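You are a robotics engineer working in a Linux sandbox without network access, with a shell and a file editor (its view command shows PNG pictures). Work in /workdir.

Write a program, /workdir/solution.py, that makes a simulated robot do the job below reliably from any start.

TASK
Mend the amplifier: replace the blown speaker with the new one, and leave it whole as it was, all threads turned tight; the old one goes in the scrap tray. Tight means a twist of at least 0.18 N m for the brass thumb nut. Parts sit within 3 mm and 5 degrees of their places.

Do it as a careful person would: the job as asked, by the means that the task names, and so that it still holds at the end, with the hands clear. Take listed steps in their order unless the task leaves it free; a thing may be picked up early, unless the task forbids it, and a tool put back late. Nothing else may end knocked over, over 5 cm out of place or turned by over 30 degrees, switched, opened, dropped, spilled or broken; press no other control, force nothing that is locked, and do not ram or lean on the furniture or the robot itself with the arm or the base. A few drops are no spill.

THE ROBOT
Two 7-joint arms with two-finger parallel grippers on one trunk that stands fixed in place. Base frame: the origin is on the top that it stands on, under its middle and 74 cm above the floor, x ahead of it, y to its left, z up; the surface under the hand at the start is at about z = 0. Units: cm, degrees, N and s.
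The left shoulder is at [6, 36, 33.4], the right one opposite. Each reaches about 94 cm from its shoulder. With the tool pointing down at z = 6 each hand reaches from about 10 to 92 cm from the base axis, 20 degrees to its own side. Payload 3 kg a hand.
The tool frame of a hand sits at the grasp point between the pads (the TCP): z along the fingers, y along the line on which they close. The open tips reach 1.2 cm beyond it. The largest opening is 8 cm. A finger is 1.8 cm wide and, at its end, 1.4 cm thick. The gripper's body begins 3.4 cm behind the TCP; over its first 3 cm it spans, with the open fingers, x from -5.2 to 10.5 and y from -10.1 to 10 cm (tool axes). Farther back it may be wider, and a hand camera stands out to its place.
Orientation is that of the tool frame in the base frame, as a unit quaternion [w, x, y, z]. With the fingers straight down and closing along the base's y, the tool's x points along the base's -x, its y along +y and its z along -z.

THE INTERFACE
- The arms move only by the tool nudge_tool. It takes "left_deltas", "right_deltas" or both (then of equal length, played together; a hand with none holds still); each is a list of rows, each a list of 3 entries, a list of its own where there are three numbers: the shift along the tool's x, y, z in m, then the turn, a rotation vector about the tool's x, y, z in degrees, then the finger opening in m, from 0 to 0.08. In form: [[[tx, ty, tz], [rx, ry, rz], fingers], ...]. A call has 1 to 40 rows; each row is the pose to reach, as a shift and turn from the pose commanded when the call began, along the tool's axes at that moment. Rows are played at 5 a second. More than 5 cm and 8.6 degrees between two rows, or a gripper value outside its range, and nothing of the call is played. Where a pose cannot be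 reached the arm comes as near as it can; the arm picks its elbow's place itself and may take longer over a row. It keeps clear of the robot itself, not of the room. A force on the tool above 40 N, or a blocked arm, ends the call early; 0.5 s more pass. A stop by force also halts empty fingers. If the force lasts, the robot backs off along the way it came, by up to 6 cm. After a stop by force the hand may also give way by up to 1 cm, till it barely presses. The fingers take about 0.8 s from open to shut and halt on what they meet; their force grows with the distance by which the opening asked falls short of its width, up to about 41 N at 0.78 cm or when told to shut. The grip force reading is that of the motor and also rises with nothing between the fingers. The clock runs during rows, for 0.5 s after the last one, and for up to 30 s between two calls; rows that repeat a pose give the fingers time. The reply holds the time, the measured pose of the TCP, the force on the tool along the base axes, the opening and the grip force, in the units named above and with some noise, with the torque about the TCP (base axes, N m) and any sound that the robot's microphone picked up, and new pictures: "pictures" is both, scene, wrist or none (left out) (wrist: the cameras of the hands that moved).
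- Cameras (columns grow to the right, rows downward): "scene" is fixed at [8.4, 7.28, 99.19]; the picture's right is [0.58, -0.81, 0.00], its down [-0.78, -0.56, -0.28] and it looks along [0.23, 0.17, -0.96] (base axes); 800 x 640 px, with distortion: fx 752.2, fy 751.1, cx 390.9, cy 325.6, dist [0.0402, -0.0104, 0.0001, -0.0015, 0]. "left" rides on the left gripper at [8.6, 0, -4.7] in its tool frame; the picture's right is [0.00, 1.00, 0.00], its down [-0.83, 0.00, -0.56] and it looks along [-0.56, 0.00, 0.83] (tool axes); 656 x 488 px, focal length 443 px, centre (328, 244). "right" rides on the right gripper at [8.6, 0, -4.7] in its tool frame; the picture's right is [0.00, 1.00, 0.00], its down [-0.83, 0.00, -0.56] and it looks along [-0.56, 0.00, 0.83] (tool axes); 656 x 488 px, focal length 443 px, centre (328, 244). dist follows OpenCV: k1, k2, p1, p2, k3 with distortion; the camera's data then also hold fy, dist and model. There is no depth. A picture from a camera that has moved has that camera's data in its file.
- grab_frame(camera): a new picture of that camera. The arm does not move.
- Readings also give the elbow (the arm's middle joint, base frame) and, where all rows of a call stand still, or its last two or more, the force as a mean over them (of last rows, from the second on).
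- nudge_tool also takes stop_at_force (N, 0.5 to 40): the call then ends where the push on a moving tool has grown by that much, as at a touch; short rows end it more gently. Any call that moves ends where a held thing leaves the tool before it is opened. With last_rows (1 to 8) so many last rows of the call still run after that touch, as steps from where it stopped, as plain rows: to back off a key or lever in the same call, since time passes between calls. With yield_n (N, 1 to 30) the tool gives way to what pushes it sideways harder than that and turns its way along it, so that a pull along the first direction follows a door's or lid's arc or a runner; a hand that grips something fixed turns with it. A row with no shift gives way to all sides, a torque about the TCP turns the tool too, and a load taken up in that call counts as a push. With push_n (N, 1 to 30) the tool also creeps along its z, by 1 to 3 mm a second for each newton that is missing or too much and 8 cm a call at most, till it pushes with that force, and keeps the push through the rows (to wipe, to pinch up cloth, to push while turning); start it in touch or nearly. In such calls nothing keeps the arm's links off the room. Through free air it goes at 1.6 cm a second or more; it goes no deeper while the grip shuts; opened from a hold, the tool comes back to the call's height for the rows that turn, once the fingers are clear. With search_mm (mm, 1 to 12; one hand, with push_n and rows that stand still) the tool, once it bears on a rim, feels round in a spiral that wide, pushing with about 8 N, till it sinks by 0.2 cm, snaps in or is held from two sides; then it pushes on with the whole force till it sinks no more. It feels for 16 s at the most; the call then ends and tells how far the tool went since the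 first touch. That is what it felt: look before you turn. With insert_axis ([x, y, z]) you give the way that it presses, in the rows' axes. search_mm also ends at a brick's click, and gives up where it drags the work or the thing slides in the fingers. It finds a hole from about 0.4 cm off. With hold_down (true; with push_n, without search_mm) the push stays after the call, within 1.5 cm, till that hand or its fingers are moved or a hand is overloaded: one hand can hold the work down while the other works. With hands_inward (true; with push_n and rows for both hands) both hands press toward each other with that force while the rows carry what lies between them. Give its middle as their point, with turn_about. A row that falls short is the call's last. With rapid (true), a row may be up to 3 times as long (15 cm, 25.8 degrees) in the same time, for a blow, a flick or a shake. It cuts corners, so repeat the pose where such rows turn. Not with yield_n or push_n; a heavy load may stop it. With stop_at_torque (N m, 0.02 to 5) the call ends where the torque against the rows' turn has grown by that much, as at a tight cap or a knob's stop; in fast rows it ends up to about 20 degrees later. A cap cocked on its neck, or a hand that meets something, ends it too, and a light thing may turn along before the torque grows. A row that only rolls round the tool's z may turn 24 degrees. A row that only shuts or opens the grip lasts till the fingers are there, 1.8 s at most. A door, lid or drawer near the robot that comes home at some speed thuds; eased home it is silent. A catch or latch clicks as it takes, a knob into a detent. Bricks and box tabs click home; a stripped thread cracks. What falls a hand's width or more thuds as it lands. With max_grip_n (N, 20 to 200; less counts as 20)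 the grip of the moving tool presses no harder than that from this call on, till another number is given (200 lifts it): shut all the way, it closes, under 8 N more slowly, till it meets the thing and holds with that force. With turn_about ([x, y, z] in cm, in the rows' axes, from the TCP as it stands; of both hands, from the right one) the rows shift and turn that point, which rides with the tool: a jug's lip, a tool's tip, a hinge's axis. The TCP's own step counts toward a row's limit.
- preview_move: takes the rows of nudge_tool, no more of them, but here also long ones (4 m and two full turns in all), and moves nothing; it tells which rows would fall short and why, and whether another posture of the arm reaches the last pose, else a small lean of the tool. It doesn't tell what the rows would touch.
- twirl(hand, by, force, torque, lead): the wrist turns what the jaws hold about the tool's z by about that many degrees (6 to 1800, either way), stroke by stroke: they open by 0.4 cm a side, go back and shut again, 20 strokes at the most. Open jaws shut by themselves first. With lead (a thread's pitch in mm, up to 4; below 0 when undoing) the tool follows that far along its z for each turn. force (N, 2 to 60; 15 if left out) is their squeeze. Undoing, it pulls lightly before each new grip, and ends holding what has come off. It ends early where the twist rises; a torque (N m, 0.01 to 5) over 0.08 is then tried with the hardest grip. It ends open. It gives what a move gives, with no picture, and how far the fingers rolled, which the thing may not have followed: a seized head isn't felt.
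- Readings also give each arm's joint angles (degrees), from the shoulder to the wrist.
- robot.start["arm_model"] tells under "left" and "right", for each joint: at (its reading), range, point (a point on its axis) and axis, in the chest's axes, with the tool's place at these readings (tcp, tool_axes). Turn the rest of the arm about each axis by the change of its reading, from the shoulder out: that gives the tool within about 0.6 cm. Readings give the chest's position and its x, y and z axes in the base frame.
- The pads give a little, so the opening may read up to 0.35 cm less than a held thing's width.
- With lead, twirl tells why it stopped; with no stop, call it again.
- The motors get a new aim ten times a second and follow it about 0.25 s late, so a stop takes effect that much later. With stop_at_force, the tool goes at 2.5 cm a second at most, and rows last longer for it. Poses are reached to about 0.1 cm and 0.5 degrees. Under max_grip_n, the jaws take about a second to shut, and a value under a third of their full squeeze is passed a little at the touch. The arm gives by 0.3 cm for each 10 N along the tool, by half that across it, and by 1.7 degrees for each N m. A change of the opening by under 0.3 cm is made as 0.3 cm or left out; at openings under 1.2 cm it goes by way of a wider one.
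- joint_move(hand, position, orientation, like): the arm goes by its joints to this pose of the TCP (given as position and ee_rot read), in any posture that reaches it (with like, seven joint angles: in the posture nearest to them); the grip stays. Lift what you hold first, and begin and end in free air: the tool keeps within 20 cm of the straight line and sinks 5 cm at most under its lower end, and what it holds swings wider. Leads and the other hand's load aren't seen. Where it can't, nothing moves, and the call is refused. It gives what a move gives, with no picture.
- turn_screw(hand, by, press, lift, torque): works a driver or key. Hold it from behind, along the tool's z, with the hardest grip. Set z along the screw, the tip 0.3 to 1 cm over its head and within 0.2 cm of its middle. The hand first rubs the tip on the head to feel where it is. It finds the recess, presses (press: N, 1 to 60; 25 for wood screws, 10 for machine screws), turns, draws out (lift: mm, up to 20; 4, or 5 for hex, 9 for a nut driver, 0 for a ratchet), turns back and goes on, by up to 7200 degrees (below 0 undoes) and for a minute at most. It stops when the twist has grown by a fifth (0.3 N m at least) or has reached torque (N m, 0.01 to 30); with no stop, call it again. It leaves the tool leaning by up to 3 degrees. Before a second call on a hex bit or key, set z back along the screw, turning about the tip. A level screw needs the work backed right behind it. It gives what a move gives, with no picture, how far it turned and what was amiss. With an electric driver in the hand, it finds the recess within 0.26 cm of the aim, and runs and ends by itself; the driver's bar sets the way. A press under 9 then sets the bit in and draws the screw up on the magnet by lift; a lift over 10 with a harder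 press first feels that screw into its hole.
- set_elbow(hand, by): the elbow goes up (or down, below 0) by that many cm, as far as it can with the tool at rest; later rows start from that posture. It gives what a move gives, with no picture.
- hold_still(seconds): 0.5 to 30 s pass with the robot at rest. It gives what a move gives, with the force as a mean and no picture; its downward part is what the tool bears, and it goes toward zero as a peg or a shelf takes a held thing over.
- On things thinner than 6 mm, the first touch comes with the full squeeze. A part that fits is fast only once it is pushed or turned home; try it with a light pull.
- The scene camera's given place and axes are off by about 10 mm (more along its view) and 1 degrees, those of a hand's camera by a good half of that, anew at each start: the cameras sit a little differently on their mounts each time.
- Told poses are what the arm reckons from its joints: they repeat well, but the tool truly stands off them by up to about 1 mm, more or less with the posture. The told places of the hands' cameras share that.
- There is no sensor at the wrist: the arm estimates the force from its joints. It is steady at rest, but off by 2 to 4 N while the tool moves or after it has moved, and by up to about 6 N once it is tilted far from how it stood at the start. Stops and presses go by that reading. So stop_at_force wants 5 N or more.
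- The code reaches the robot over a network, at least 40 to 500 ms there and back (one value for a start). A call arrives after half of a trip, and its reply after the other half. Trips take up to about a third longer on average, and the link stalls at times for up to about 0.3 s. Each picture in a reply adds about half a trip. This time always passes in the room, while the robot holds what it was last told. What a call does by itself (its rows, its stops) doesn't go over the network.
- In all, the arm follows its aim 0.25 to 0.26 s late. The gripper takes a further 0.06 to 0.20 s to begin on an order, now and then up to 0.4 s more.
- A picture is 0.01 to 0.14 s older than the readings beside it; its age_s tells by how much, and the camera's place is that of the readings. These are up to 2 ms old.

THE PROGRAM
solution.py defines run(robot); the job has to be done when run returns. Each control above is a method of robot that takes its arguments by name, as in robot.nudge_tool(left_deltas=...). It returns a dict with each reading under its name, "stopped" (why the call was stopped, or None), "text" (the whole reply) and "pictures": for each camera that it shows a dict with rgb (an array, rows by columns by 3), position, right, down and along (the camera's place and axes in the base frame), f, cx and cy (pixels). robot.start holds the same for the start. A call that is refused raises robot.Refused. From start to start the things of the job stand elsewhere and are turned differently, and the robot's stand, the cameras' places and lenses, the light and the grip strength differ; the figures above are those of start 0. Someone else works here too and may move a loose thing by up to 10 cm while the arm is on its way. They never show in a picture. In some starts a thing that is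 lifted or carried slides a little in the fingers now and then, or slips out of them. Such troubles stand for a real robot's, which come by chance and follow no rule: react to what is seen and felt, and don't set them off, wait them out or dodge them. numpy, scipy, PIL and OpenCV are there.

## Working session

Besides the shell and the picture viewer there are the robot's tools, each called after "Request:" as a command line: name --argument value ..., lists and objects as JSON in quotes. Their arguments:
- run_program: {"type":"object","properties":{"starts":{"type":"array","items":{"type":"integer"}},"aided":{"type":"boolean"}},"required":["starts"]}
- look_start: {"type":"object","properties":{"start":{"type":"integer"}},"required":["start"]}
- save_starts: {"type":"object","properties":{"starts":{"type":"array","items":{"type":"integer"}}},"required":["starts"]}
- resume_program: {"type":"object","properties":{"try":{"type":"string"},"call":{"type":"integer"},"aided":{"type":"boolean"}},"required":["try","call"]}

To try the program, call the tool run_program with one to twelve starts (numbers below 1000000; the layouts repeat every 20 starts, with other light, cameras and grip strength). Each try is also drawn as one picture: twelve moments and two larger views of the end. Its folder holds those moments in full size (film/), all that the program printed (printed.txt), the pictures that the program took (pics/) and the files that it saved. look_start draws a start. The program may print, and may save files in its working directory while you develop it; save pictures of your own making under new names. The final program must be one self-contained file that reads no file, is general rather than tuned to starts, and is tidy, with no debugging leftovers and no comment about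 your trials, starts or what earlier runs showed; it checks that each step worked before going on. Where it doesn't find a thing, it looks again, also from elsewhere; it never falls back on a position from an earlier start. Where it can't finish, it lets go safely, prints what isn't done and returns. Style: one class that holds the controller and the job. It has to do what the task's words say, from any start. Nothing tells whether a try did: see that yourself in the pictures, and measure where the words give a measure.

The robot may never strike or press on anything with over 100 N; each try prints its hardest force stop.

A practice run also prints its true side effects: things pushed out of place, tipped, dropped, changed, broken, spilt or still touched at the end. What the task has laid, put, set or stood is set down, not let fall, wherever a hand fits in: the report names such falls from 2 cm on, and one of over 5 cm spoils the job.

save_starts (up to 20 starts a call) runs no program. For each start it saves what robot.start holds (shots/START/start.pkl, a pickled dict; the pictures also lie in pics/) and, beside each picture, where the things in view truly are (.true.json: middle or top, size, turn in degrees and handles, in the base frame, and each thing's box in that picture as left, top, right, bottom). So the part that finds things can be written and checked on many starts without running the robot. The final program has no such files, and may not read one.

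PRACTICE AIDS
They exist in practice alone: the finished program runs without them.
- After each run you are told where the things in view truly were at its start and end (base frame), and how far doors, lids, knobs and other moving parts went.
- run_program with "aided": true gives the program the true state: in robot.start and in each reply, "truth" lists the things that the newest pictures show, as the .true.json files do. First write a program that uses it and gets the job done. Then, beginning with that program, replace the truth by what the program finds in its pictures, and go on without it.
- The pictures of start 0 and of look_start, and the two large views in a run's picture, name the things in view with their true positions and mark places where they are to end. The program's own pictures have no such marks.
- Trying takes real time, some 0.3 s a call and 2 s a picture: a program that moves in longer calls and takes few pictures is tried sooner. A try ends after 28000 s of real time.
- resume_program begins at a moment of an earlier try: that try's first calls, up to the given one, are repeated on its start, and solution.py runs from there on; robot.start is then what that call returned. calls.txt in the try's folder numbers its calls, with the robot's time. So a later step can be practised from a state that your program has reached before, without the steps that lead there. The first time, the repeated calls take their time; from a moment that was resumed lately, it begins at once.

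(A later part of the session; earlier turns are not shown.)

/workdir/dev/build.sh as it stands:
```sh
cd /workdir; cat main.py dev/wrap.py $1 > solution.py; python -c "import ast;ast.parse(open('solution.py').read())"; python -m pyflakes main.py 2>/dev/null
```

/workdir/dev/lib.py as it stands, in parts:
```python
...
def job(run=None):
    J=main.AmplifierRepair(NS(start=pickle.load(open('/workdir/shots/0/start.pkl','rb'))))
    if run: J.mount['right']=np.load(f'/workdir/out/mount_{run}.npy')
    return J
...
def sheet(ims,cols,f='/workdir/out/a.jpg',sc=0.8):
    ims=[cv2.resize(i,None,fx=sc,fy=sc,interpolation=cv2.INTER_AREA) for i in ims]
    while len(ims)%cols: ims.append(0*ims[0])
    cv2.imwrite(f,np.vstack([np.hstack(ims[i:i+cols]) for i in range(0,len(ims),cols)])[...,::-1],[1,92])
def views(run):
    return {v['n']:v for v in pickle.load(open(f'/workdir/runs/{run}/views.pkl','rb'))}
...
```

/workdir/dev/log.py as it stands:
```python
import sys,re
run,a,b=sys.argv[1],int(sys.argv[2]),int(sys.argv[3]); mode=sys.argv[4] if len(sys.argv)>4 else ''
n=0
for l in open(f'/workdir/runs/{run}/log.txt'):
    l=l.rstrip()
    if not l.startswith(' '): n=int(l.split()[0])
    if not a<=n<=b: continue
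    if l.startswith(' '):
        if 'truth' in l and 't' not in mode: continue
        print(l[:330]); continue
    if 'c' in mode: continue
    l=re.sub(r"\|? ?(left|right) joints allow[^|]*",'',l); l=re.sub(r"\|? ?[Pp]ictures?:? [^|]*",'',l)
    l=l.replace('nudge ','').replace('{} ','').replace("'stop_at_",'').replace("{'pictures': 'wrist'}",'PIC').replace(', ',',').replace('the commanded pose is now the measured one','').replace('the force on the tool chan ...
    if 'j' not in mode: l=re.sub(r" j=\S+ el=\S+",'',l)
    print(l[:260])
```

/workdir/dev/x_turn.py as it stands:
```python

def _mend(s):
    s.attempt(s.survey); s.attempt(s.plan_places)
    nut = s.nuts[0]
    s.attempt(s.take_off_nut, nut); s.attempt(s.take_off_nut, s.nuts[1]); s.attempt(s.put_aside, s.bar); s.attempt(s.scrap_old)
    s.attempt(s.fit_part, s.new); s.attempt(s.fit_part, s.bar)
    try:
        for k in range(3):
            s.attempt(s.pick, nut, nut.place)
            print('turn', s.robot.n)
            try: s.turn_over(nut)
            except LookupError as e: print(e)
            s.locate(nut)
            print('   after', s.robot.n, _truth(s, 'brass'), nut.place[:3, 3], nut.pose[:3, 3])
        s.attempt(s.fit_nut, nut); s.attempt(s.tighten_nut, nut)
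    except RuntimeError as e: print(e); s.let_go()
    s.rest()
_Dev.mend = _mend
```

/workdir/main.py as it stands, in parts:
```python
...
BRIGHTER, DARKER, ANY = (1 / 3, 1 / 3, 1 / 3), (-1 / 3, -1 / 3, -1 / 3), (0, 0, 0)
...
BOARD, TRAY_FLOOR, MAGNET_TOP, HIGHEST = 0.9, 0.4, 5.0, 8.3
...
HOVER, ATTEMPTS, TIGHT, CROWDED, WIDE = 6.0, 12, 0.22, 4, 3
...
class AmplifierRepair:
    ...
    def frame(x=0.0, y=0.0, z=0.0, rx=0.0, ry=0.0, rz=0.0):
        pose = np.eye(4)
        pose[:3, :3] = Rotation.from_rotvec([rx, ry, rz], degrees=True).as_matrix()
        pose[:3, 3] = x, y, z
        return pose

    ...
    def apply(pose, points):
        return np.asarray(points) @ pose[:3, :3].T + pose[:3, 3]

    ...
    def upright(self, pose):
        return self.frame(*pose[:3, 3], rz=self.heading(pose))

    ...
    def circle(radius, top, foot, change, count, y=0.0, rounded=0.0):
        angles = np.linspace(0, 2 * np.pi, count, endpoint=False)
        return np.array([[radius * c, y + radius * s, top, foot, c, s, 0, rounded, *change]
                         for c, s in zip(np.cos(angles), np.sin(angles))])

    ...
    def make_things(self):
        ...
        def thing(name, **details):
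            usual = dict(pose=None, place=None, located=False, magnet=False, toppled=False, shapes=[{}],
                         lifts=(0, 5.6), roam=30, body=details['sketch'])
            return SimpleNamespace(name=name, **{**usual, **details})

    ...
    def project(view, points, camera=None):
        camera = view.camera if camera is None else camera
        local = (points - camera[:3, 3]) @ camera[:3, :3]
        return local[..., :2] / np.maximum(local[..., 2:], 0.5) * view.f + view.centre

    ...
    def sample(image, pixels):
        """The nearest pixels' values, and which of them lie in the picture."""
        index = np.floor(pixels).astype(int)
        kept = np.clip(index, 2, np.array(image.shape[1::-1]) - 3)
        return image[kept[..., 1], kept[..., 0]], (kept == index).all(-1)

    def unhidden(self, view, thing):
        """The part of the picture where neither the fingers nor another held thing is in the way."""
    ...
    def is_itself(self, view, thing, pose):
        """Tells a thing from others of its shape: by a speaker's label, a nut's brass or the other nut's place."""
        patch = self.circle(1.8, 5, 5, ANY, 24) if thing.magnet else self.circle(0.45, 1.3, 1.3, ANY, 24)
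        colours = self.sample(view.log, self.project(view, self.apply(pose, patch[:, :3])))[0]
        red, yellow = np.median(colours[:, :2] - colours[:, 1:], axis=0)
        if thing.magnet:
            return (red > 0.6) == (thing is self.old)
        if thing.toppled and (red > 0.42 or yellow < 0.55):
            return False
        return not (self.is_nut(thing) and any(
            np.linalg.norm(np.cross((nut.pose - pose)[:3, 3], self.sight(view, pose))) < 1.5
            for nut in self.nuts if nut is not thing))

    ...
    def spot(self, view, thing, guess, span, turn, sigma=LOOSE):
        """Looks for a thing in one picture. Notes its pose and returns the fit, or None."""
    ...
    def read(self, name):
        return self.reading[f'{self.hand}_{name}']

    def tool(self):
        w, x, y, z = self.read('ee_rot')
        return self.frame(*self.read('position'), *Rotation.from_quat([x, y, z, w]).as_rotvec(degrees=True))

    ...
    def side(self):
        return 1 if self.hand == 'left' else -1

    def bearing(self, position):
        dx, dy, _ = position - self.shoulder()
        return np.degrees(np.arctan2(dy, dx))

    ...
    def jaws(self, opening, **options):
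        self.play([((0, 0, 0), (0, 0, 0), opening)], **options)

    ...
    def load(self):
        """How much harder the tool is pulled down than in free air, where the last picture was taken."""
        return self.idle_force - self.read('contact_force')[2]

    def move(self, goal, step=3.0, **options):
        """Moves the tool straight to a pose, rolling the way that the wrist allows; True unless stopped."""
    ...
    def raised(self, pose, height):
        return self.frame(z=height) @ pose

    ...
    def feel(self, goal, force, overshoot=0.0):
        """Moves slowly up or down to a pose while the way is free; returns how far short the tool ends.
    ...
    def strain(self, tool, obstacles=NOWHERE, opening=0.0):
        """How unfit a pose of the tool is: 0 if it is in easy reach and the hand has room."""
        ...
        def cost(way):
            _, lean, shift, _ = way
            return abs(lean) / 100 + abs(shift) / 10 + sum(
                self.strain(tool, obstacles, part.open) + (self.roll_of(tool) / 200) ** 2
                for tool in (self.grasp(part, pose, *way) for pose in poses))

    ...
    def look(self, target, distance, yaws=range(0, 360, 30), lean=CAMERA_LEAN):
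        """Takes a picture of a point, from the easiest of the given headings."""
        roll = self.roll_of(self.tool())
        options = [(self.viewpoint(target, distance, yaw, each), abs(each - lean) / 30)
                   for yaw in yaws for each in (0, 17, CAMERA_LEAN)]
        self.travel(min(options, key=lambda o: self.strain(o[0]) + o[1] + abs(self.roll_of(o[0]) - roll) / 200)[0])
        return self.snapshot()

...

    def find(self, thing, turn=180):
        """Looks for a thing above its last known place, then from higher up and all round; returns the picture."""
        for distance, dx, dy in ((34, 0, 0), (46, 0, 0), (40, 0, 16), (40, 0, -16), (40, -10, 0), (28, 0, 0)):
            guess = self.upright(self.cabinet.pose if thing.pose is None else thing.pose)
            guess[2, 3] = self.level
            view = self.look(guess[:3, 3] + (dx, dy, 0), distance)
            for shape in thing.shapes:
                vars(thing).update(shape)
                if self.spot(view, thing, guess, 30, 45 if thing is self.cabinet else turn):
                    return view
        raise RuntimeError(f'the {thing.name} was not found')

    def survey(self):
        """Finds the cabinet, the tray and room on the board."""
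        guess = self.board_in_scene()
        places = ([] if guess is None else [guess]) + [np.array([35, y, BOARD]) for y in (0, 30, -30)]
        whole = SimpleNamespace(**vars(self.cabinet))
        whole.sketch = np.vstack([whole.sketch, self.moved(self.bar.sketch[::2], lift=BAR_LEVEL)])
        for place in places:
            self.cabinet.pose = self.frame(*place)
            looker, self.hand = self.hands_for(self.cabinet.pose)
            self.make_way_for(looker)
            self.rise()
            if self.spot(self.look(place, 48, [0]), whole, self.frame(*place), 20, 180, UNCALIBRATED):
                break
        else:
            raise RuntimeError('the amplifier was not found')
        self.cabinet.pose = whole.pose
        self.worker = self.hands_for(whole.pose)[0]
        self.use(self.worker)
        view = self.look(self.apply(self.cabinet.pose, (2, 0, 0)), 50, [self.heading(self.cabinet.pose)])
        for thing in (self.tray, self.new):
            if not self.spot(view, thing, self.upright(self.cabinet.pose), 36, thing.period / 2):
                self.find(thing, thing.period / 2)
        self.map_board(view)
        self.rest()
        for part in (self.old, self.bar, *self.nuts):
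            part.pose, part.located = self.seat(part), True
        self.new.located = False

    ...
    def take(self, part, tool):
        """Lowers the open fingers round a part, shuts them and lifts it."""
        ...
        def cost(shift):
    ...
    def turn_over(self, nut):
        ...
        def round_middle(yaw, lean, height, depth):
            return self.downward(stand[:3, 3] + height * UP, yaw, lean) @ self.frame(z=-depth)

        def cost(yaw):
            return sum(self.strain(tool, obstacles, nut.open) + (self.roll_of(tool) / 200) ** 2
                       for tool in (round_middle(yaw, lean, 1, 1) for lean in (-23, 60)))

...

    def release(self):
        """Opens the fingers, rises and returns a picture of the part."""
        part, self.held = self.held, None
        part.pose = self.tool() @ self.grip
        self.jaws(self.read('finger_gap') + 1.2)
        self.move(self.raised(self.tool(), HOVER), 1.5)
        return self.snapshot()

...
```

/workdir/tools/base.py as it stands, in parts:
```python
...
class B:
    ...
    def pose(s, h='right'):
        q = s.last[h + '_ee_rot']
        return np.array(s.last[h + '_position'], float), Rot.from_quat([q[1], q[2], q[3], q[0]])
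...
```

Request:
run_program --starts '[9,4]' --aided true

```text
start 9: the program ran to its end; ended at 1009 s after 478 calls; force stops 0; side effects: none; picture: runs/030_start9/film.png
truly, at the start (base frame, cm): new speaker middle [41.6, 47.3, 3.4], turned -98.0 degrees; clamp bar middle [30.0, 19.0, 7.6], turned -90.0 degrees; brass thumb nut middle [30.0, 25.8, 8.6], turned -90.0 degrees; brass thumb nut middle [30.0, 12.2, 8.6], turned -90.0 degrees; blown speaker middle [30.4, 19.0, 4.6], turned -90.0 degrees; scrap tray top [37.0, -3.2, 1.3], turned -90.0 degrees; drum pad set volume knob middle [81.1, -7.0, 8.4], turned to 0.0 degrees (shut 0.0, open 270.0); speaker change leaflet middle [59.8, 20.3, 13.3], turned -89.0 degrees; practice amplifier cabinet middle [32.7, 19.0, 4.9], turned -90.0 degrees; drum pad set power switch middle [80.6, -22.0, 9.0], turned to -0.0 degrees (shut 0.0, open 36.0); amplifier work board middle [32.0, 19.0, 0.5], turned -90.0 degrees; drum pad set middle [93.0, -3.0, 4.8], turned -90.0 degrees; snare pad middle [95.0, 12.0, 8.5], slid to -0.0 (shut 0.0, open 0.3); tom pad middle [98.5, -4.5, 8.5], slid to -0.0 (shut 0.0, open 0.3); blue pedal lead middle [31.4, 65.3, 0.4]; scrap tray middle [37.0, -3.2, 2.0], turned -90.0 degrees
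truly, at the end (base frame, cm): new speaker middle [30.3, 18.9, 4.6], turned -90.0 degrees; clamp bar middle [29.9, 18.7, 7.6], turned -90.0 degrees; brass thumb nut middle [23.9, -9.1, 1.5], turned 117.0 degrees; brass thumb nut middle [29.9, 12.0, 8.6], turned -127.0 degrees; blown speaker middle [37.7, -3.1, 3.8], turned -89.0 degrees; scrap tray top [37.0, -3.2, 1.3], turned -90.0 degrees; yellow pedal lead middle [31.4, -27.3, 0.4]; blue pedal lead middle [31.4, 65.3, 0.4]; green pedal lead middle [31.4, -35.7, 0.4]; red pedal lead middle [31.4, 73.7, 0.4]; yellow patch plug middle [20.5, -25.2, 0.7], turned -90.0 degrees; scrap tray middle [37.0, -3.2, 2.0], turned -90.0 degrees; yellow patch plug middle [20.5, -29.4, 0.7], turned -90.0 degrees; blue patch plug middle [20.5, 63.2, 0.7], turned -90.0 degrees; blue patch plug middle [20.5, 67.4, 0.7], turned -90.0 degrees; green patch plug middle [20.5, -33.6, 0.7], turned -90.0 degrees
truly, parts that move: drum pad set volume knob turns from 0 (shut) to 270 (open) degrees: 0 at the start, 0 to 0 on the way, 0 at the end; drum pad set power switch turns from 0 (shut) to 36 (open) degrees: -0 at the start, -0 to -0 on the way, -0 at the end; snare pad slides from 0 (shut) to 3 (open) mm: -0 at the start, -0 to -0 on the way, -0 at the end; tom pad slides from 0 (shut) to 3 (open) mm: -0 at the start, -0 to -0 on the way, -0 at the end; cymbal pad slides from 0 (shut) to 3 (open) mm: -0 at the start, -0 to -0 on the way, -0 at the end
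turn 226
the fingers missed the thumb nut
   after 251 [([23.9, -9.1, 1.5], 117.0, 0), ([31.0, -8.7, 1.9], 104.0, 180)] [37.17 -3.25  6.24] [30.85 -8.81  1.09]
at call 256 pick: The thumb nut lay where the fingers could not take it.
turn 279
   after 307 [([23.9, -9.1, 1.5], 117.0, 0), ([36.8, -3.2, 6.9], -98.0, 0)] [37.2  -3.2   6.24] [36.79 -3.25  6.76]
turn 312
   after 340 [([23.9, -9.1, 1.5], 117.0, 0), ([37.0, -3.2, 6.9], -5.0, 180)] [37.19 -3.21  6.24] [36.96 -3.23  6.77]
at call 380 fit_nut: The fingers missed the thumb nut.
at call 387 fit_nut: The thumb nut lay where the fingers could not take it.
cpu 50

start 4: the program ran to its end; ended at 383 s after 166 calls; force stops 0; side effects: none; picture: runs/030_start4/film.png
truly, at the start (base frame, cm): new speaker middle [28.9, 44.7, 3.4], turned -159.0 degrees; clamp bar middle [30.0, 19.0, 7.6], turned -90.0 degrees; brass thumb nut middle [30.0, 25.8, 8.6], turned -90.0 degrees; brass thumb nut middle [30.0, 12.2, 8.6], turned -90.0 degrees; blown speaker middle [30.4, 19.0, 4.6], turned -90.0 degrees; scrap tray top [37.0, -3.2, 1.3], turned -90.0 degrees; speaker change leaflet middle [60.3, 6.8, 13.3], turned -90.0 degrees; scrap tray middle [37.0, -3.2, 2.0], turned -90.0 degrees; blue pedal lead middle [31.4, 65.3, 0.4]; practice amplifier cabinet middle [32.6, 19.0, 4.9], turned -90.0 degrees; snare pad middle [95.0, 12.0, 8.5], slid to -0.0 (shut 0.0, open 0.3); red pedal lead middle [31.4, 73.7, 0.4]
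truly, at the end (base frame, cm): new speaker middle [28.9, 44.7, 3.4], turned -159.0 degrees; clamp bar middle [30.0, 18.9, 7.6], turned -90.0 degrees; brass thumb nut middle [24.0, -7.9, 1.5], turned 128.0 degrees; brass thumb nut middle [26.0, -4.1, 1.5], turned -170.0 degrees; blown speaker middle [30.4, 18.9, 4.6], turned -90.0 degrees; scrap tray top [37.0, -3.2, 1.3], turned -90.0 degrees; scrap tray middle [37.0, -3.2, 2.0], turned -90.0 degrees; speaker change leaflet middle [61.3, 7.0, 13.3], turned -88.0 degrees; practice amplifier cabinet middle [32.7, 18.9, 4.9], turned -90.0 degrees; amplifier work board middle [32.0, 19.0, 0.5], turned -90.0 degrees; yellow pedal lead middle [31.4, -27.3, 0.4]; blue pedal lead middle [31.4, 65.3, 0.4]; red pedal lead middle [31.4, 73.7, 0.4]
truly, parts that move: snare pad slides from 0 (shut) to 3 (open) mm: -0 at the start, -0 to -0 on the way, -0 at the end
at call 143 put_aside: The clamp bar slipped out of the fingers.
at call 153 put_aside: The fingers missed the clamp bar.
at call 166 put_aside:  job.mend()
    ~~~~~~~~^^
  File "solution.py", line 1353, in _mend
    s.attempt(s.take_off_nut, nut); s.attempt(s.take_off_nut, s.nuts[1]); s.attempt(s.put_aside, s.bar); s.attempt(s.scrap_old)
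                                                                          ~~~~~~~~~^^^^^^^^^^^^^^^^^^^^
  File "solution.py", line 1307, in attempt
    return super().attempt(logged, *a)
           ~~~~~~~~~~~~~~~^^^^^^^^^^^^
  File "solution.py", line 1204, in attempt
    return step(*arguments)
  File "solution.py", line 1305, in logged
    try: return step(*a)
                ~~~~^^^^
  File "solution.py", line 1113, in put_aside
    self.locate(part)
    ~~~~~~~~~~~^^^^^^
  File "solution.py", line 838, in locate
    self.find(part)
    ~~~~~~~~~^^^^^^
  File "solution.py", line 735, in find
    raise RuntimeError(f'the {thing.name} was not found')
RuntimeError: the clamp bar was not found

cpu 70
```

```bash
cd /workdir; python dev/log.py 030_start9 232 251 jt | grep -v "PIC" | cut -c1-230 | sed "s/('blown[^)]*)//; s/('clamp[^)]*)//; s/('new s[^)]*)//; s/('pract[^)]*)//"; echo;  python dev/log.py 030_start9 366 380 | cut -c1-200
```

```text
   # truth [, , ('brass t', [23.9, -9.1, 1.5], 117.0, 0), ('brass t', [37.2, -3.2, 10.4], -148.0, 0), , ('prac
   # grip thumb nut [-0.01  0.    1.45][  -0.1   -0.2 -169.9] ['0.71/49', '0.71/49', '0.71/49', '0.69/49']
233 t=504.6 r n=7 {force': 7} p=[37.18,-3.28,8.71] F=[-0.7,0.7,1.4] M=[-0.05,-0.16,0.08] gap=2.52 g=35.9 j=[-68,-28,121,143,50,32,-20] el=[5,-16,59]
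234 t=506.9 r n=9 {force': 7} p=[37.13,-3.28,7.72] F=[-0.2,0.7,3.3] M=[-0.1,-0.14,-0.01] gap=2.52 g=35.6 j=[-70,-30,124,142,53,31,-22] el=[6,-15,59]| stopped in row 8 (right hand): the force on the tool changed by as much as was a
235 t=508.2 r n=1 p=[37.13,-3.28,7.71] F=[0.0,1.0,2.1] M=[-0.08,-0.14,-0.01] gap=3.7 g=0.0 j=[-70,-30,124,142,53,31,-22] el=[6,-15,59]
236 t=509.9 r n=5 p=[37.15,-3.22,13.76] F=[0.3,-0.4,-0.5] M=[-0.03,0.07,0.07] gap=3.7 g=0.1 j=[-54,-23,105,144,40,36,-13] el=[4,-20,62]
   # truth [, , ('brass t', [23.9, -9.1, 1.5], 117.0, 0), ('brass t', [37.2, -3.2, 6.9], -148.0, 0), , ('pract
   # spot thumb nut True [37.07 -3.32  6.35][  -0.2   -0.1 -159. ] ['0.98/64']
238 t=516.6 r n=24 p=[37.56,-3.16,9.26] F=[-1.3,-0.7,-0.3] M=[0.03,-0.18,0.09] gap=3.7 g=0.1 j=[-100,-24,143,130,30,57,-174] el=[14,-18,60]
239 t=518.0 r n=4 {force': 8} p=[37.54,-3.16,7.83] F=[-0.9,1.7,0.4] M=[-0.1,-0.19,0.15] gap=3.7 g=0.1 j=[-98,-27,141,129,33,56,-177] el=[14,-17,59]
240 t=519.3 r n=1 p=[37.54,-3.16,7.82] F=[-0.9,1.5,0.6] M=[-0.1,-0.19,0.14] gap=2.35 g=31.3 j=[-98,-27,141,129,33,56,-177] el=[14,-17,59]
241 t=521.6 r n=8 {force': 14} p=[37.54,-3.18,10.65] F=[-0.2,0.0,-1.8] M=[-0.1,0.1,-0.02] gap=2.35 g=30.8 j=[-96,-23,138,130,30,59,-174] el=[13,-18,60]
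242 t=524.7 r n=11 p=[36.3,-3.54,10.78] F=[0.9,1.5,-0.6] M=[0.05,0.12,-0.06] gap=2.35 g=31.2 j=[-49,-55,117,163,4,-33,-108] el=[-7,-10,48] right hand out of reach,approached as far as the arm can: row 11 (row 11: joint 6 at its en
243 t=525.8 r n=15 {force': 6} p=[36.32,-3.55,10.76] F=[1.1,2.2,0.3] M=[-0.08,0.16,-0.12] gap=2.35 g=31.1 j=[-48,-57,116,163,1,-33,-105] el=[-8,-10,48] right hand out of reach,approached as far as the arm can: row 2 (row 2: joint 
244 t=526.8 r n=1 p=[36.32,-3.55,10.75] F=[1.1,2.2,0.7] M=[-0.07,0.15,-0.12] gap=3.64 g=0.1 j=[-48,-57,116,163,1,-33,-105] el=[-8,-10,48]
245 t=529.5 r n=10 p=[37.33,-3.16,9.58] F=[-0.7,-0.3,1.6] M=[0.03,-0.19,-0.04] gap=3.64 g=0.1 j=[-109,-21,153,130,25,54,-170] el=[16,-20,60]
246 t=531.0 r n=4 {force': 8} p=[37.51,-3.3,8.02] F=[0.1,-1.2,1.7] M=[0.25,-0.11,-0.15] gap=3.64 g=0.1 j=[-103,-25,146,130,30,55,-174] el=[15,-18,59]
247 t=532.1 r n=1 p=[37.49,-3.26,8.01] F=[1.4,-0.7,1.9] M=[0.21,0.02,-0.14] gap=1.54 g=0.0 j=[-103,-25,146,130,30,55,-174] el=[15,-18,59]
248 t=533.1 r n=1 p=[37.49,-3.26,8.01] F=[1.4,-0.7,1.9] M=[0.21,0.02,-0.14] gap=3.64 g=0.1 j=[-103,-25,146,130,30,55,-174] el=[15,-18,59]
249 t=534.4 r n=3 p=[37.48,-3.28,14.1] F=[-0.3,0.1,0.0] M=[0.04,0.01,-0.01] gap=3.64 g=0.1 j=[-96,-17,138,130,25,61,-170] el=[13,-21,62]
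250 t=536.9 r n=9 p=[32.62,-3.26,26.06] F=[2.2,0.5,-0.5] M=[0.09,0.09,0.01] gap=3.64 g=0.0 j=[-89,25,147,155,-66,47,-74] el=[11,-43,65]
   # truth [, , ('brass t', [23.9, -9.1, 1.5], 117.0, 0), ('brass t', [31.0, -8.7, 1.9], 104.0, 180), , ('prac
   # spot thumb nut True [30.85 -8.81  1.09][   0.1   -0.2 -159.1] ['0.91/64']
   # STEP pick 251

366 t=791.8 r n=1 p=[37.18,-3.08,7.85] F=[-0.2,0.5,1.5] M=[0.06,-0.19,0.06] gap=3.56 g=0.0
367 t=793.4 r n=5 p=[37.14,-3.17,13.88] F=[0.8,0.6,-0.3] M=[0.04,0.08,0.06] gap=3.56 g=0.1
368 t=794.3 r n=1 PIC p=[37.15,-3.17,13.86] F=[0.9,0.7,-0.2] M=[0.02,0.09,0.05] gap=3.56 g=0.0
   # spot thumb nut True [37.22 -3.04  6.4 ][ 0.2  0.1 -9.3] ['0.95/64']
369 t=799.9 r n=24 p=[37.62,-3.08,9.37] F=[-1.1,0.0,1.4] M=[0.03,-0.23,0.26] gap=3.56 g=0.2
370 t=801.3 r n=4 {force': 8} p=[37.6,-3.02,7.76] F=[-0.8,-0.4,1.7] M=[0.17,-0.04,0.12] gap=3.53 g=0.0
371 t=802.6 r n=1 p=[37.6,-3.02,7.76] F=[-0.6,-0.4,1.1] M=[0.17,-0.05,0.1] gap=2.49 g=34.7
372 t=804.7 r n=7 {force': 14} p=[37.59,-3.09,10.55] F=[0.5,0.3,-2.7] M=[0.1,0.26,-0.11] gap=2.49 g=34.5
373 t=807.7 r n=11 p=[36.37,-3.42,10.78] F=[2.0,1.6,0.2] M=[0.06,0.24,-0.12] gap=2.49 g=34.8 right hand out of reach,approached as far as the arm can: row 11 (row 11: joint 6 at its end (1 is at the s
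374 t=808.8 r n=15 {force': 6} p=[36.38,-3.4,10.64] F=[2.3,-0.6,-0.5] M=[0.2,0.19,0.15] gap=2.49 g=34.8 right hand out of reach,approached as far as the arm can: row 2 (row 2: the arm would meet the r
375 t=809.9 r n=1 p=[36.38,-3.41,10.64] F=[2.3,-0.6,-0.1] M=[0.19,0.18,0.15] gap=3.58 g=0.0
376 t=812.6 r n=10 p=[37.39,-3.11,9.61] F=[0.3,-1.1,0.4] M=[0.23,-0.09,-0.01] gap=3.58 g=0.0
377 t=814.1 r n=4 {force': 8} p=[37.44,-3.15,8.09] F=[0.5,-0.7,1.4] M=[0.18,-0.1,0.03] gap=3.58 g=0.1
378 t=815.1 r n=1 p=[37.43,-3.15,8.09] F=[0.5,-0.8,1.4] M=[0.18,-0.11,0.03] gap=1.48 g=0.1
379 t=816.2 r n=1 p=[37.43,-3.15,8.09] F=[0.5,-0.8,1.4] M=[0.18,-0.1,0.04] gap=3.58 g=0.0
380 t=817.5 r n=3 p=[37.37,-3.21,14.08] F=[-0.2,-1.6,-0.8] M=[0.27,-0.23,0.04] gap=3.58 g=0.0
   # TROUBLE LookupError('the fingers missed the thumb nut')
   # STEP fit_nut 380
```

```bash
cd /workdir; python dev/log.py 030_start4 134 166 | grep -v "PIC" | cut -c1-200
```

```text
134 t=281.6 r n=5 p=[23.97,-8.01,8.37] F=[1.0,-0.4,1.4] M=[-0.01,0.23,-0.26] gap=3.56 g=0.1
   # spot thumb nut True [24.06 -7.87  0.91][   0.1    0.1 -120.1] ['1.00/64']
   # STEP put_aside 135
136 t=283.6 r n=2 p=[24.02,-8.07,12.25] F=[-1.1,-1.6,-0.3] M=[0.11,0.23,-0.21] gap=3.56 g=0.1
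137 t=288.4 r n=19 p=[29.94,18.98,14.53] F=[0.9,-1.4,-2.2] M=[0.06,0.32,-0.09] gap=3.56 g=0.1
   # spot clamp bar True [30.03 19.02  7.05][-0.2 -0.1  0.1] ['0.75/102', '0.75/102']
139 t=293.1 r n=16 {force': 8} p=[30.05,19.02,8.5] F=[0.0,-0.5,1.9] M=[0.01,0.25,0.12] gap=3.56 g=0.0
140 t=294.1 r n=1 p=[30.05,19.03,8.51] F=[-0.1,-1.1,1.6] M=[0.07,0.19,-0.06] gap=2.15 g=33.8
141 t=296.1 r n=7 {force': 14} p=[30.03,19.02,11.33] F=[0.7,-3.5,-1.9] M=[0.2,0.33,-0.12] gap=2.15 g=33.9
142 t=296.8 r n=1 p=[30.05,19.02,12.44] F=[0.0,-2.2,-2.9] M=[0.19,0.32,-0.17] gap=2.21 g=0.3
143 t=297.4 r n=8 p=[29.25,17.43,12.42] F=[0.4,0.6,0.4] M=[-0.22,0.25,-0.17] gap=0.92 g=0.1 stopped in row 1 (right hand): the held thing left the tool; 
   # TROUBLE LookupError('the clamp bar slipped out of the fingers')
   # STEP put_aside 143
144 t=301.2 r n=16 p=[33.71,17.42,26.18] F=[-1.7,-1.0,-1.5] M=[0.0,0.04,-0.09] gap=0.92 g=0.0
   # spot clamp bar True [45.95 -3.11 -0.02][-0.  -0.  -0.1] ['0.43/102', '0.68/74', '0.41/102', '0.79/72', '0.78/102', '0.38/64', '0.62/102', '0.60/102', '0.08/102']
146 t=311.1 r n=16 p=[45.85,-9.11,12.14] F=[0.8,0.0,-1.7] M=[-0.36,0.27,-0.11] gap=3.62 g=0.0
147 t=314.1 r n=12 {force': 12} p=[45.94,-9.17,7.38] F=[0.7,-1.6,-1.3] M=[0.06,0.17,-0.08] gap=3.62 g=0.1
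149 t=317.6 r n=15 {force': 8} p=[46.02,-9.13,4.12] F=[0.2,-2.3,-0.7] M=[0.12,0.2,-0.05] gap=3.62 g=0.1 stopped in row 10 (right hand): the force on the tool changed by as much as was asked; the comma
150 t=318.9 r n=7 {force': 8} p=[45.91,-9.09,3.54] F=[-0.7,-1.6,0.2] M=[0.14,0.2,-0.25] gap=3.62 g=0.0 stopped in row 4 (right hand): the force on the tool changed by as much as was asked; the command
151 t=320.1 r n=6 {force': 8} p=[45.96,-9.05,3.21] F=[-0.1,-1.1,-1.0] M=[-0.05,0.35,-0.15] gap=3.62 g=0.1 stopped in row 3 (right hand): the force on the tool changed by as much as was asked; the comm
152 t=321.2 r n=5 {force': 8} p=[45.93,-9.0,3.08] F=[1.3,-2.2,0.0] M=[0.09,0.2,-0.19] gap=3.62 g=0.1 stopped in row 3 (right hand): the force on the tool changed by as much as was asked; the commanded
153 t=322.4 r n=3 p=[45.94,-9.08,9.16] F=[0.1,-1.0,-2.6] M=[0.02,0.22,-0.29] gap=3.62 g=0.1
   # TROUBLE LookupError('the fingers missed the clamp bar')
   # STEP put_aside 153
154 t=323.4 r n=2 p=[46.0,-9.1,12.11] F=[1.1,-0.6,-2.6] M=[-0.1,0.12,-0.17] gap=3.62 g=0.1
155 t=326.4 r n=12 p=[42.12,-0.9,26.25] F=[1.3,-3.7,0.9] M=[-0.06,0.14,0.03] gap=3.62 g=0.1
   # spot clamp bar False [45.96 -3.36  0.73][-0.  -0.  -0.1] ['0.48/102', '0.32/62', '0.43/102', '0.38/102', '0.44/73', '0.35/102', '0.40/67', '0.39/66', '0.35/102']
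157 t=334.3 r n=4 p=[42.06,-0.97,38.18] F=[2.7,-1.5,0.2] M=[-0.03,0.23,0.04] gap=3.62 g=0.1
   # spot clamp bar False [45.99 -3.04  0.77][ 0.  -0.  -0.1] ['0.51/102', '0.44/102', '0.44/102', '0.42/102', '0.35/102', '0.37/81', '0.28/99', '0.28/102', '0.36/102']
159 t=347.2 r n=6 p=[42.15,15.13,32.19] F=[1.8,-3.1,1.7] M=[-0.1,0.24,-0.05] gap=3.62 g=0.1
   # spot clamp bar False [45.93 -3.55  0.72][ 0.1 -0.   0.1] ['0.45/102', '0.43/102', '0.41/102', '0.56/102', '0.36/102', '0.30/102', '0.38/102', '0.48/63', '0.46/102']
161 t=360.1 r n=11 p=[43.73,-15.26,32.16] F=[1.1,-3.3,-1.3] M=[-0.07,0.15,-0.26] gap=3.62 g=0.0
   # spot clamp bar False [46.01 -3.05  0.8 ][ 0.1  0.  -0.4] ['0.49/57', '0.33/69', '0.49/51', '0.32/75', '0.49/67', '0.42/102', '0.34/85', '0.34/95', '0.34/53']
163 t=370.2 r n=7 p=[32.0,-0.86,32.22] F=[1.7,-3.7,-0.3] M=[0.1,0.01,-0.07] gap=3.62 g=0.2
   # spot clamp bar False [45.77 -3.8   0.78][ 0.1 -0.   0.1] ['0.29/102', '0.35/102', '0.31/102', '0.33/102', '0.56/102', '0.49/77', '0.56/102', '0.17/70', '0.42/102']
165 t=382.6 r n=6 p=[41.54,-3.11,20.11] F=[1.3,-1.3,1.2] M=[-0.33,0.06,0.05] gap=3.62 g=0.1
   # spot clamp bar False [45.94 -3.59  0.97][-0.1  0.  -0.2] ['0.43/102', '0.37/102', '0.44/64', '0.35/102', '0.44/68', '0.46/82', '0.39/56', '0.41/102', '0.37/102']
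   # TROUBLE RuntimeError('the clamp bar was not found')
```

```bash
cd /workdir/dev; cat > t_show.py <<'EOF'
from lib import *
V=views(sys.argv[1]); J=job(); ims=[]
for n in map(int,sys.argv[2:]):
    ims.append(cv2.imdecode(V[n]['png'],1)); print(n,[(t['name'][:7],t['centre'],t['yaw'],t['tilt']) for t in V[n]['truth'] or [] if t['name'][:5] in ('clamp','brass') and 'centre' in t])
sheet(ims,2,sc=0.9)
EOF
python t_show.py 030_start4 145 156 160 164
```

```text
145 [('clamp b', [30.0, 18.9, 7.6], -90.0, 0), ('brass t', [24.0, -7.9, 1.5], 128.0, 0), ('brass t', [26.0, -4.1, 1.5], -170.0, 0)]
156 [('clamp b', [30.0, 18.9, 7.6], -90.0, 0), ('brass t', [24.0, -7.9, 1.5], 128.0, 0), ('brass t', [26.0, -4.1, 1.5], -170.0, 0)]
160 [('clamp b', [30.0, 18.9, 7.6], -90.0, 0), ('brass t', [24.0, -7.9, 1.5], 128.0, 0), ('brass t', [26.0, -4.1, 1.5], -170.0, 0)]
164 [('clamp b', [30.0, 18.9, 7.6], -90.0, 0), ('brass t', [24.0, -7.9, 1.5], 128.0, 0), ('brass t', [26.0, -4.1, 1.5], -170.0, 0)]
```

View /workdir/out/a.jpg

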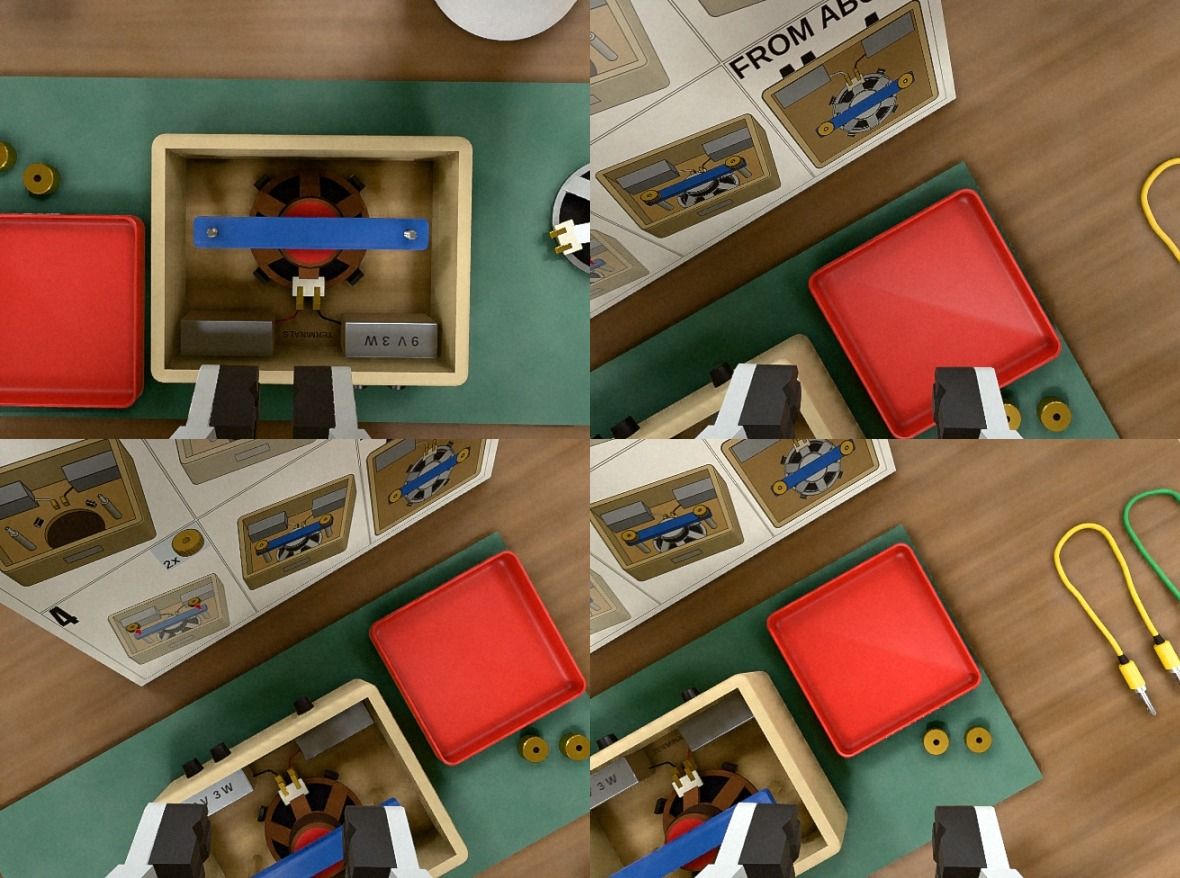

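```bash
cd /workdir; python - <<'EOF'
s=open('main.py').read()
def rep(a,b):
    global s
    assert s.count(a)==1,(s.count(a),a)
    s=s.replace(a,b)
def between(t,a,b): i=t.index(a); return t[i:t.index(b,i)]
rep("lifts=(0, 5.6), roam=30","lifts=(0, 5.4), roam=30")
rep("""        \"\"\"Tells a thing from others of its shape: by a speaker's label, a nut's brass or the other nut's place.\"\"\"
        patch = self.circle(1.8, 5, 5, ANY, 24) if thing.magnet else self.circle(0.45, 1.3, 1.3, ANY, 24)
""","""        \"\"\"Tells a thing from others of its shape: by its colour, a speaker's label or the other nut's place.\"\"\"
        patch = self.circle(1.8, MAGNET_TOP, 0, ANY, 24) if thing.magnet else self.circle(0.45, 1.3, 0, ANY, 24)
""")
rep("""            return (red > 0.6) == (thing is self.old)
""","""            return (red > 0.6) == (thing is self.old)
        if thing is self.bar:
            return yellow < -0.2
""")
rep(between(s,"    def find(self","    def survey"),'''    def find(self, thing, turn=180):
        """Looks for a thing at its last known place, then over the board and all round; returns the picture."""
        last = self.upright(self.cabinet.pose if thing.pose is None else thing.pose)
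        last[2, 3] = self.level
        to_middle = (self.cabinet.pose - last)[:2, 3]
        for distance, shift in ((34, (0, 0)), (46, (0, 0)), (46, to_middle), (40, (0, 16)), (40, (0, -16)),
                                (40, (-10, 0)), (28, (0, 0)), (34, to_middle)):
            guess = self.frame(*shift) @ last
            view = self.look(guess[:3, 3], distance)
            for shape in thing.shapes:
                vars(thing).update(shape)
                if self.spot(view, thing, guess, 30, 45 if thing is self.cabinet else turn):
                    return view
        raise RuntimeError(f'the {thing.name} was not found')

''')
rep(between(s,"        def cost(yaw):\n            return sum(self.strain(tool, obstacles, nut.open)","    def release"),'''        yaws = self.bearing(stand[:3, 3]) - self.side() * np.arange(110, 170, 10)
        yaw = min(yaws, key=lambda yaw: self.strain(round_middle(yaw, 60, 1.35, 1.05), obstacles, nut.open))
        for lean, height, depth in ((60, 0.6, 1.05), (35, 1.285, 0.6)):
            before, after = round_middle(yaw, -23, height, depth), round_middle(yaw, lean, 1.35, depth)
            self.move(self.raised(before, 1.5))
            self.take(nut, before)
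            self.move(self.raised(after, 2.5))
            if self.feel(after, 6, 0.15) > 0.4:
                raise LookupError('the hand could not rock the nut')
            self.held = None
            self.jaws(nut.open)
        self.move(self.raised(self.tool(), HOVER))

''')
open('main.py','w').write(s)
EOF
awk 'length>120{print FILENAME": "FNR}' main.py
cat > dev/t_barcol.py <<'EOF'
from lib import *
import glob
J=job(); R=[]
for run in [r.split('/')[-1] for r in sorted(glob.glob('/workdir/runs/0[13][0679]*'))]:
    try: V=views(run)
    except Exception: continue
    r=[]
    for n,d in V.items():
        for t in d['truth'] or []:
            if t['name'].startswith('clamp') and 'centre' in t and t['tilt']<3:
                v=load(J,d); pose=J.frame(*(np.array(t['centre'])-(0,0,.45)),rz=t['yaw']+90)
                c,ins=J.sample(v.log,J.project(v,J.apply(pose,J.circle(0.45,1.3,0,main.ANY,24)[:,:3])))
                J.held=None
                fr=J.sample(J.unhidden(v,J.bar),J.project(v,pose[:3,3]+(0,0,1)))
                if ins.all() and fr[0] and d['held'] in (None,'clamp bar'): r.append(np.median(c[:,:2]-c[:,1:],axis=0))
    if r: print(run,len(r),np.percentile(np.array(r)[:,1],[0,50,90,100]),end=' | ')
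EOF
cd dev; python t_barcol.py
```

```text
016_start21 25 [-0.62 -0.6  -0.55 -0.49] | 016_start22 27 [-0.65 -0.63 -0.54 -0.47] | 016_start23 29 [-0.59 -0.58 -0.52 -0.41] | 016_start24 25 [-0.55 -0.52 -0.47 -0.4 ] | 016_start25 23 [-0.56 -0.55 -0.44 -0.25] | 016_start26 25 [-0.56 -0.54 -0.48 -0.45] | 017_start27 26 [-0.53 -0.51 -0.48 -0.44] | 017_start28 23 [-0.59 -0.57 -0.52 -0.48] | 017_start29 25 [-0.58 -0.56 -0.5  -0.48] | 017_start30 25 [-0.56 -0.54 -0.48 -0.46] | 017_start31 24 [-0.6  -0.59 -0.53 -0.5 ] | 017_start32 25 [-0.6  -0.58 -0.51 -0.46] | 017_start33 27 [-0.56 -0.54 -0.48 -0.46] | 017_start34 25 [-0.57 -0.54 -0.48 -0.41] | 017_start35 11 [-0.52 -0.51 -0.49 -0.43] | 017_start36 25 [-0.59 -0.58 -0.55 -0.51] | 017_start37 25 [-0.58 -0.57 -0.51 -0.48] | 017_start39 19 [-0.55 -0.52 -0.32 -0.25] | 019_start30 23 [-0.56 -0.53 -0.52 -0.46] | 019_start32 25 [-0.6  -0.58 -0.52 -0.5 ] | 019_start34 25 [-0.57 -0.55 -0.47 -0.42] | 019_start35 24 [-0.53 -0.52 -0.48 -0.42] | 019_start38 19 [-0.59 -0.58 -0.54 -0.48] | 019_start39 45 [-0.56 -0.55 -0.53  0.33] | 030_start4 14 [-0.57 -0.56 -0.54 -0.43] | 030_start9 22 [-0.58 -0.56 -0.49 -0.48] | 
```

```bash
cd /workdir; sh dev/build.sh "dev/x_drop.py dev/x_turn.py"
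```

```text
(no output)
```

Request:
run_program --starts '[9,4,12]' --aided true

```text
start 9: the program ran to its end; ended at 975 s after 449 calls; force stops 0; side effects: none; picture: runs/031_start9/film.png
truly, at the start (base frame, cm): new speaker middle [41.6, 47.3, 3.4], turned -98.0 degrees; clamp bar middle [30.0, 19.0, 7.6], turned -90.0 degrees; brass thumb nut middle [30.0, 25.8, 8.6], turned -90.0 degrees; brass thumb nut middle [30.0, 12.2, 8.6], turned -90.0 degrees; blown speaker middle [30.4, 19.0, 4.6], turned -90.0 degrees; scrap tray top [37.0, -3.2, 1.3], turned -90.0 degrees; drum pad set volume knob middle [81.1, -7.0, 8.4], turned to 0.0 degrees (shut 0.0, open 270.0); speaker change leaflet middle [59.8, 20.3, 13.3], turned -89.0 degrees; practice amplifier cabinet middle [32.7, 19.0, 4.9], turned -90.0 degrees; drum pad set power switch middle [80.6, -22.0, 9.0], turned to -0.0 degrees (shut 0.0, open 36.0); amplifier work board middle [32.0, 19.0, 0.5], turned -90.0 degrees; drum pad set middle [93.0, -3.0, 4.8], turned -90.0 degrees; snare pad middle [95.0, 12.0, 8.5], slid to -0.0 (shut 0.0, open 0.3); tom pad middle [98.5, -4.5, 8.5], slid to -0.0 (shut 0.0, open 0.3); blue pedal lead middle [31.4, 65.3, 0.4]; scrap tray middle [37.0, -3.2, 2.0], turned -90.0 degrees
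truly, at the end (base frame, cm): new speaker middle [30.4, 18.9, 4.6], turned -90.0 degrees; clamp bar middle [29.9, 18.8, 7.6], turned -90.0 degrees; brass thumb nut middle [24.0, -8.0, 1.5], turned 88.0 degrees; brass thumb nut middle [29.9, 12.0, 8.6], turned 118.0 degrees; blown speaker middle [37.7, -3.2, 3.8], turned -89.0 degrees; scrap tray top [37.0, -3.2, 1.3], turned -90.0 degrees; yellow pedal lead middle [31.4, -27.3, 0.4]; blue pedal lead middle [31.4, 65.3, 0.4]; green pedal lead middle [31.4, -35.7, 0.4]; red pedal lead middle [31.4, 73.7, 0.4]; yellow patch plug middle [20.5, -25.2, 0.7], turned -90.0 degrees; blue patch plug middle [20.5, 63.2, 0.7], turned -90.0 degrees; scrap tray middle [37.0, -3.2, 2.0], turned -90.0 degrees; yellow patch plug middle [20.5, -29.4, 0.7], turned -90.0 degrees; blue patch plug middle [20.5, 67.4, 0.7], turned -90.0 degrees; green patch plug middle [20.5, -33.6, 0.7], turned -90.0 degrees
truly, parts that move: drum pad set volume knob turns from 0 (shut) to 270 (open) degrees: 0 at the start, 0 to 0 on the way, 0 at the end; drum pad set power switch turns from 0 (shut) to 36 (open) degrees: -0 at the start, -0 to -0 on the way, -0 at the end; snare pad slides from 0 (shut) to 3 (open) mm: -0 at the start, -0 to -0 on the way, -0 at the end; tom pad slides from 0 (shut) to 3 (open) mm: -0 at the start, -0 to -0 on the way, -0 at the end; cymbal pad slides from 0 (shut) to 3 (open) mm: -0 at the start, -0 to -0 on the way, -0 at the end
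at call 67 take_off_nut: The thumb nut slipped out of the fingers.
at call 74 take_off_nut: The thumb nut lay where the fingers could not take it.
turn 241
   after 269 [([24.0, -8.0, 1.5], 88.0, 0), ([37.0, -3.5, 6.9], -145.0, 180)] [37.22 -3.39  6.21] [36.93 -3.54  6.69]
turn 274
   after 303 [([24.0, -8.0, 1.5], 88.0, 0), ([36.9, -3.4, 6.9], -16.0, 0)] [37.22 -3.34  6.21] [36.84 -3.48  6.66]
turn 308
   after 337 [([24.0, -8.0, 1.5], 88.0, 0), ([37.0, -3.4, 6.9], -105.0, 180)] [37.24 -3.33  6.21] [37.   -3.41  6.69]
at call 389 fit_nut: The thread did not take the nut that way up.
cpu 46

start 4: the program ran to its end; ended at 825 s after 383 calls; force stops 0; side effects: none; picture: runs/031_start4/film.png
truly, at the start (base frame, cm): new speaker middle [28.9, 44.7, 3.4], turned -159.0 degrees; clamp bar middle [30.0, 19.0, 7.6], turned -90.0 degrees; brass thumb nut middle [30.0, 25.8, 8.6], turned -90.0 degrees; brass thumb nut middle [30.0, 12.2, 8.6], turned -90.0 degrees; blown speaker middle [30.4, 19.0, 4.6], turned -90.0 degrees; scrap tray top [37.0, -3.2, 1.3], turned -90.0 degrees; speaker change leaflet middle [60.3, 6.8, 13.3], turned -90.0 degrees; scrap tray middle [37.0, -3.2, 2.0], turned -90.0 degrees; blue pedal lead middle [31.4, 65.3, 0.4]; practice amplifier cabinet middle [32.6, 19.0, 4.9], turned -90.0 degrees; snare pad middle [95.0, 12.0, 8.5], slid to -0.0 (shut 0.0, open 0.3); red pedal lead middle [31.4, 73.7, 0.4]
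truly, at the end (base frame, cm): new speaker middle [30.5, 18.8, 4.6], turned -89.0 degrees; clamp bar middle [30.1, 18.9, 7.6], turned -90.0 degrees; brass thumb nut middle [23.9, -7.9, 1.5], turned 87.0 degrees; brass thumb nut middle [30.1, 12.0, 8.6], turned -50.0 degrees; blown speaker middle [37.8, -3.2, 3.8], turned -100.0 degrees; scrap tray top [37.1, -3.2, 1.3], turned -90.0 degrees; yellow pedal lead middle [31.4, -27.3, 0.4]; blue pedal lead middle [31.4, 65.3, 0.4]; red pedal lead middle [31.4, 73.7, 0.4]; scrap tray middle [37.1, -3.2, 2.0], turned -90.0 degrees
truly, parts that move: snare pad slides from 0 (shut) to 3 (open) mm: -0 at the start, -0 to -0 on the way, -0 at the end
at call 132 take_off_nut: The thumb nut slipped out of the fingers.
turn 242
the thumb nut slipped out of the fingers
   after 245 [([23.9, -7.9, 1.5], 87.0, 0), ([26.0, -4.1, 1.5], 85.0, 0)] [25.89 -4.    0.92] [26.02 -4.08  0.92]
turn 251
the hand could not rock the nut
   after 277 [([23.9, -7.9, 1.5], 87.0, 0), ([33.5, 12.8, 31.4], 91.0, 57)] [37.43 -3.19  6.32] [22.26  9.56  0.94]
turn 277
the hand could not rock the nut
   after 311 [([23.9, -7.9, 1.5], 87.0, 0), ([34.0, -1.4, 19.2], -98.0, 57)] [37.41 -3.21  6.32] [30.12  5.14  0.93]
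at call 324 fit_nut: The thumb nut did not lie in the fingers as it should.
cpu 82

start 12: the program ran to its end; ended at 953 s after 475 calls; force stops 0; side effects: none; picture: runs/031_start12/film.png
truly, at the start (base frame, cm): new speaker middle [30.4, 45.4, 3.4], turned 156.0 degrees; clamp bar middle [30.0, 19.0, 7.6], turned -90.0 degrees; brass thumb nut middle [30.0, 25.8, 8.6], turned -90.0 degrees; brass thumb nut middle [30.0, 12.2, 8.6], turned -90.0 degrees; blown speaker middle [30.4, 19.0, 4.6], turned -90.0 degrees; scrap tray top [37.0, -3.2, 1.3], turned -90.0 degrees; speaker change leaflet middle [59.7, 16.6, 13.3], turned -91.0 degrees; drum pad set volume knob middle [81.1, -7.0, 8.4], turned to 0.0 degrees (shut 0.0, open 270.0); scrap tray middle [37.0, -3.2, 2.0], turned -90.0 degrees; practice amplifier cabinet middle [32.7, 19.0, 4.9], turned -90.0 degrees; amplifier work board middle [32.0, 19.0, 0.5], turned -90.0 degrees; blue pedal lead middle [31.4, 65.3, 0.4]; blue patch plug middle [20.5, 63.2, 0.7], turned -90.0 degrees; drum pad set middle [93.0, -3.0, 4.8], turned -90.0 degrees; blue patch plug middle [20.5, 67.4, 0.7], turned -90.0 degrees
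truly, at the end (base frame, cm): new speaker middle [30.4, 18.9, 4.6], turned -90.0 degrees; clamp bar middle [29.9, 18.9, 7.6], turned -90.0 degrees; brass thumb nut middle [23.8, -8.1, 1.5], turned 87.0 degrees; brass thumb nut middle [30.0, 12.0, 8.6], turned -83.0 degrees; blown speaker middle [37.4, -3.5, 3.8], turned -140.0 degrees; scrap tray top [37.0, -3.2, 1.3], turned -90.0 degrees; blue pedal lead middle [31.4, 65.3, 0.4]; yellow pedal lead middle [31.4, -27.3, 0.4]; green pedal lead middle [31.4, -35.7, 0.4]; red pedal lead middle [31.4, 73.7, 0.4]; scrap tray middle [37.0, -3.2, 2.0], turned -90.0 degrees
truly, parts that move: drum pad set volume knob turns from 0 (shut) to 270 (open) degrees: 0 at the start, 0 to 0 on the way, 0 at the end
turn 249
   after 277 [([23.8, -8.1, 1.5], 87.0, 0), ([37.0, -3.3, 6.9], -15.0, 180)] [36.98 -3.14  6.32] [36.97 -3.26  6.72]
turn 282
   after 310 [([23.8, -8.1, 1.5], 87.0, 0), ([36.9, -3.1, 6.9], -151.0, 0)] [36.97 -3.13  6.32] [36.88 -3.13  6.74]
turn 315
   after 343 [([23.8, -8.1, 1.5], 87.0, 0), ([36.8, -3.1, 6.9], -18.0, 180)] [36.97 -3.14  6.32] [36.74 -3.1   6.75]
at call 374 fit_nut: The nut has slid in the fingers.
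at call 417 fit_nut: The thread did not take the nut that way up.
cpu 48
```

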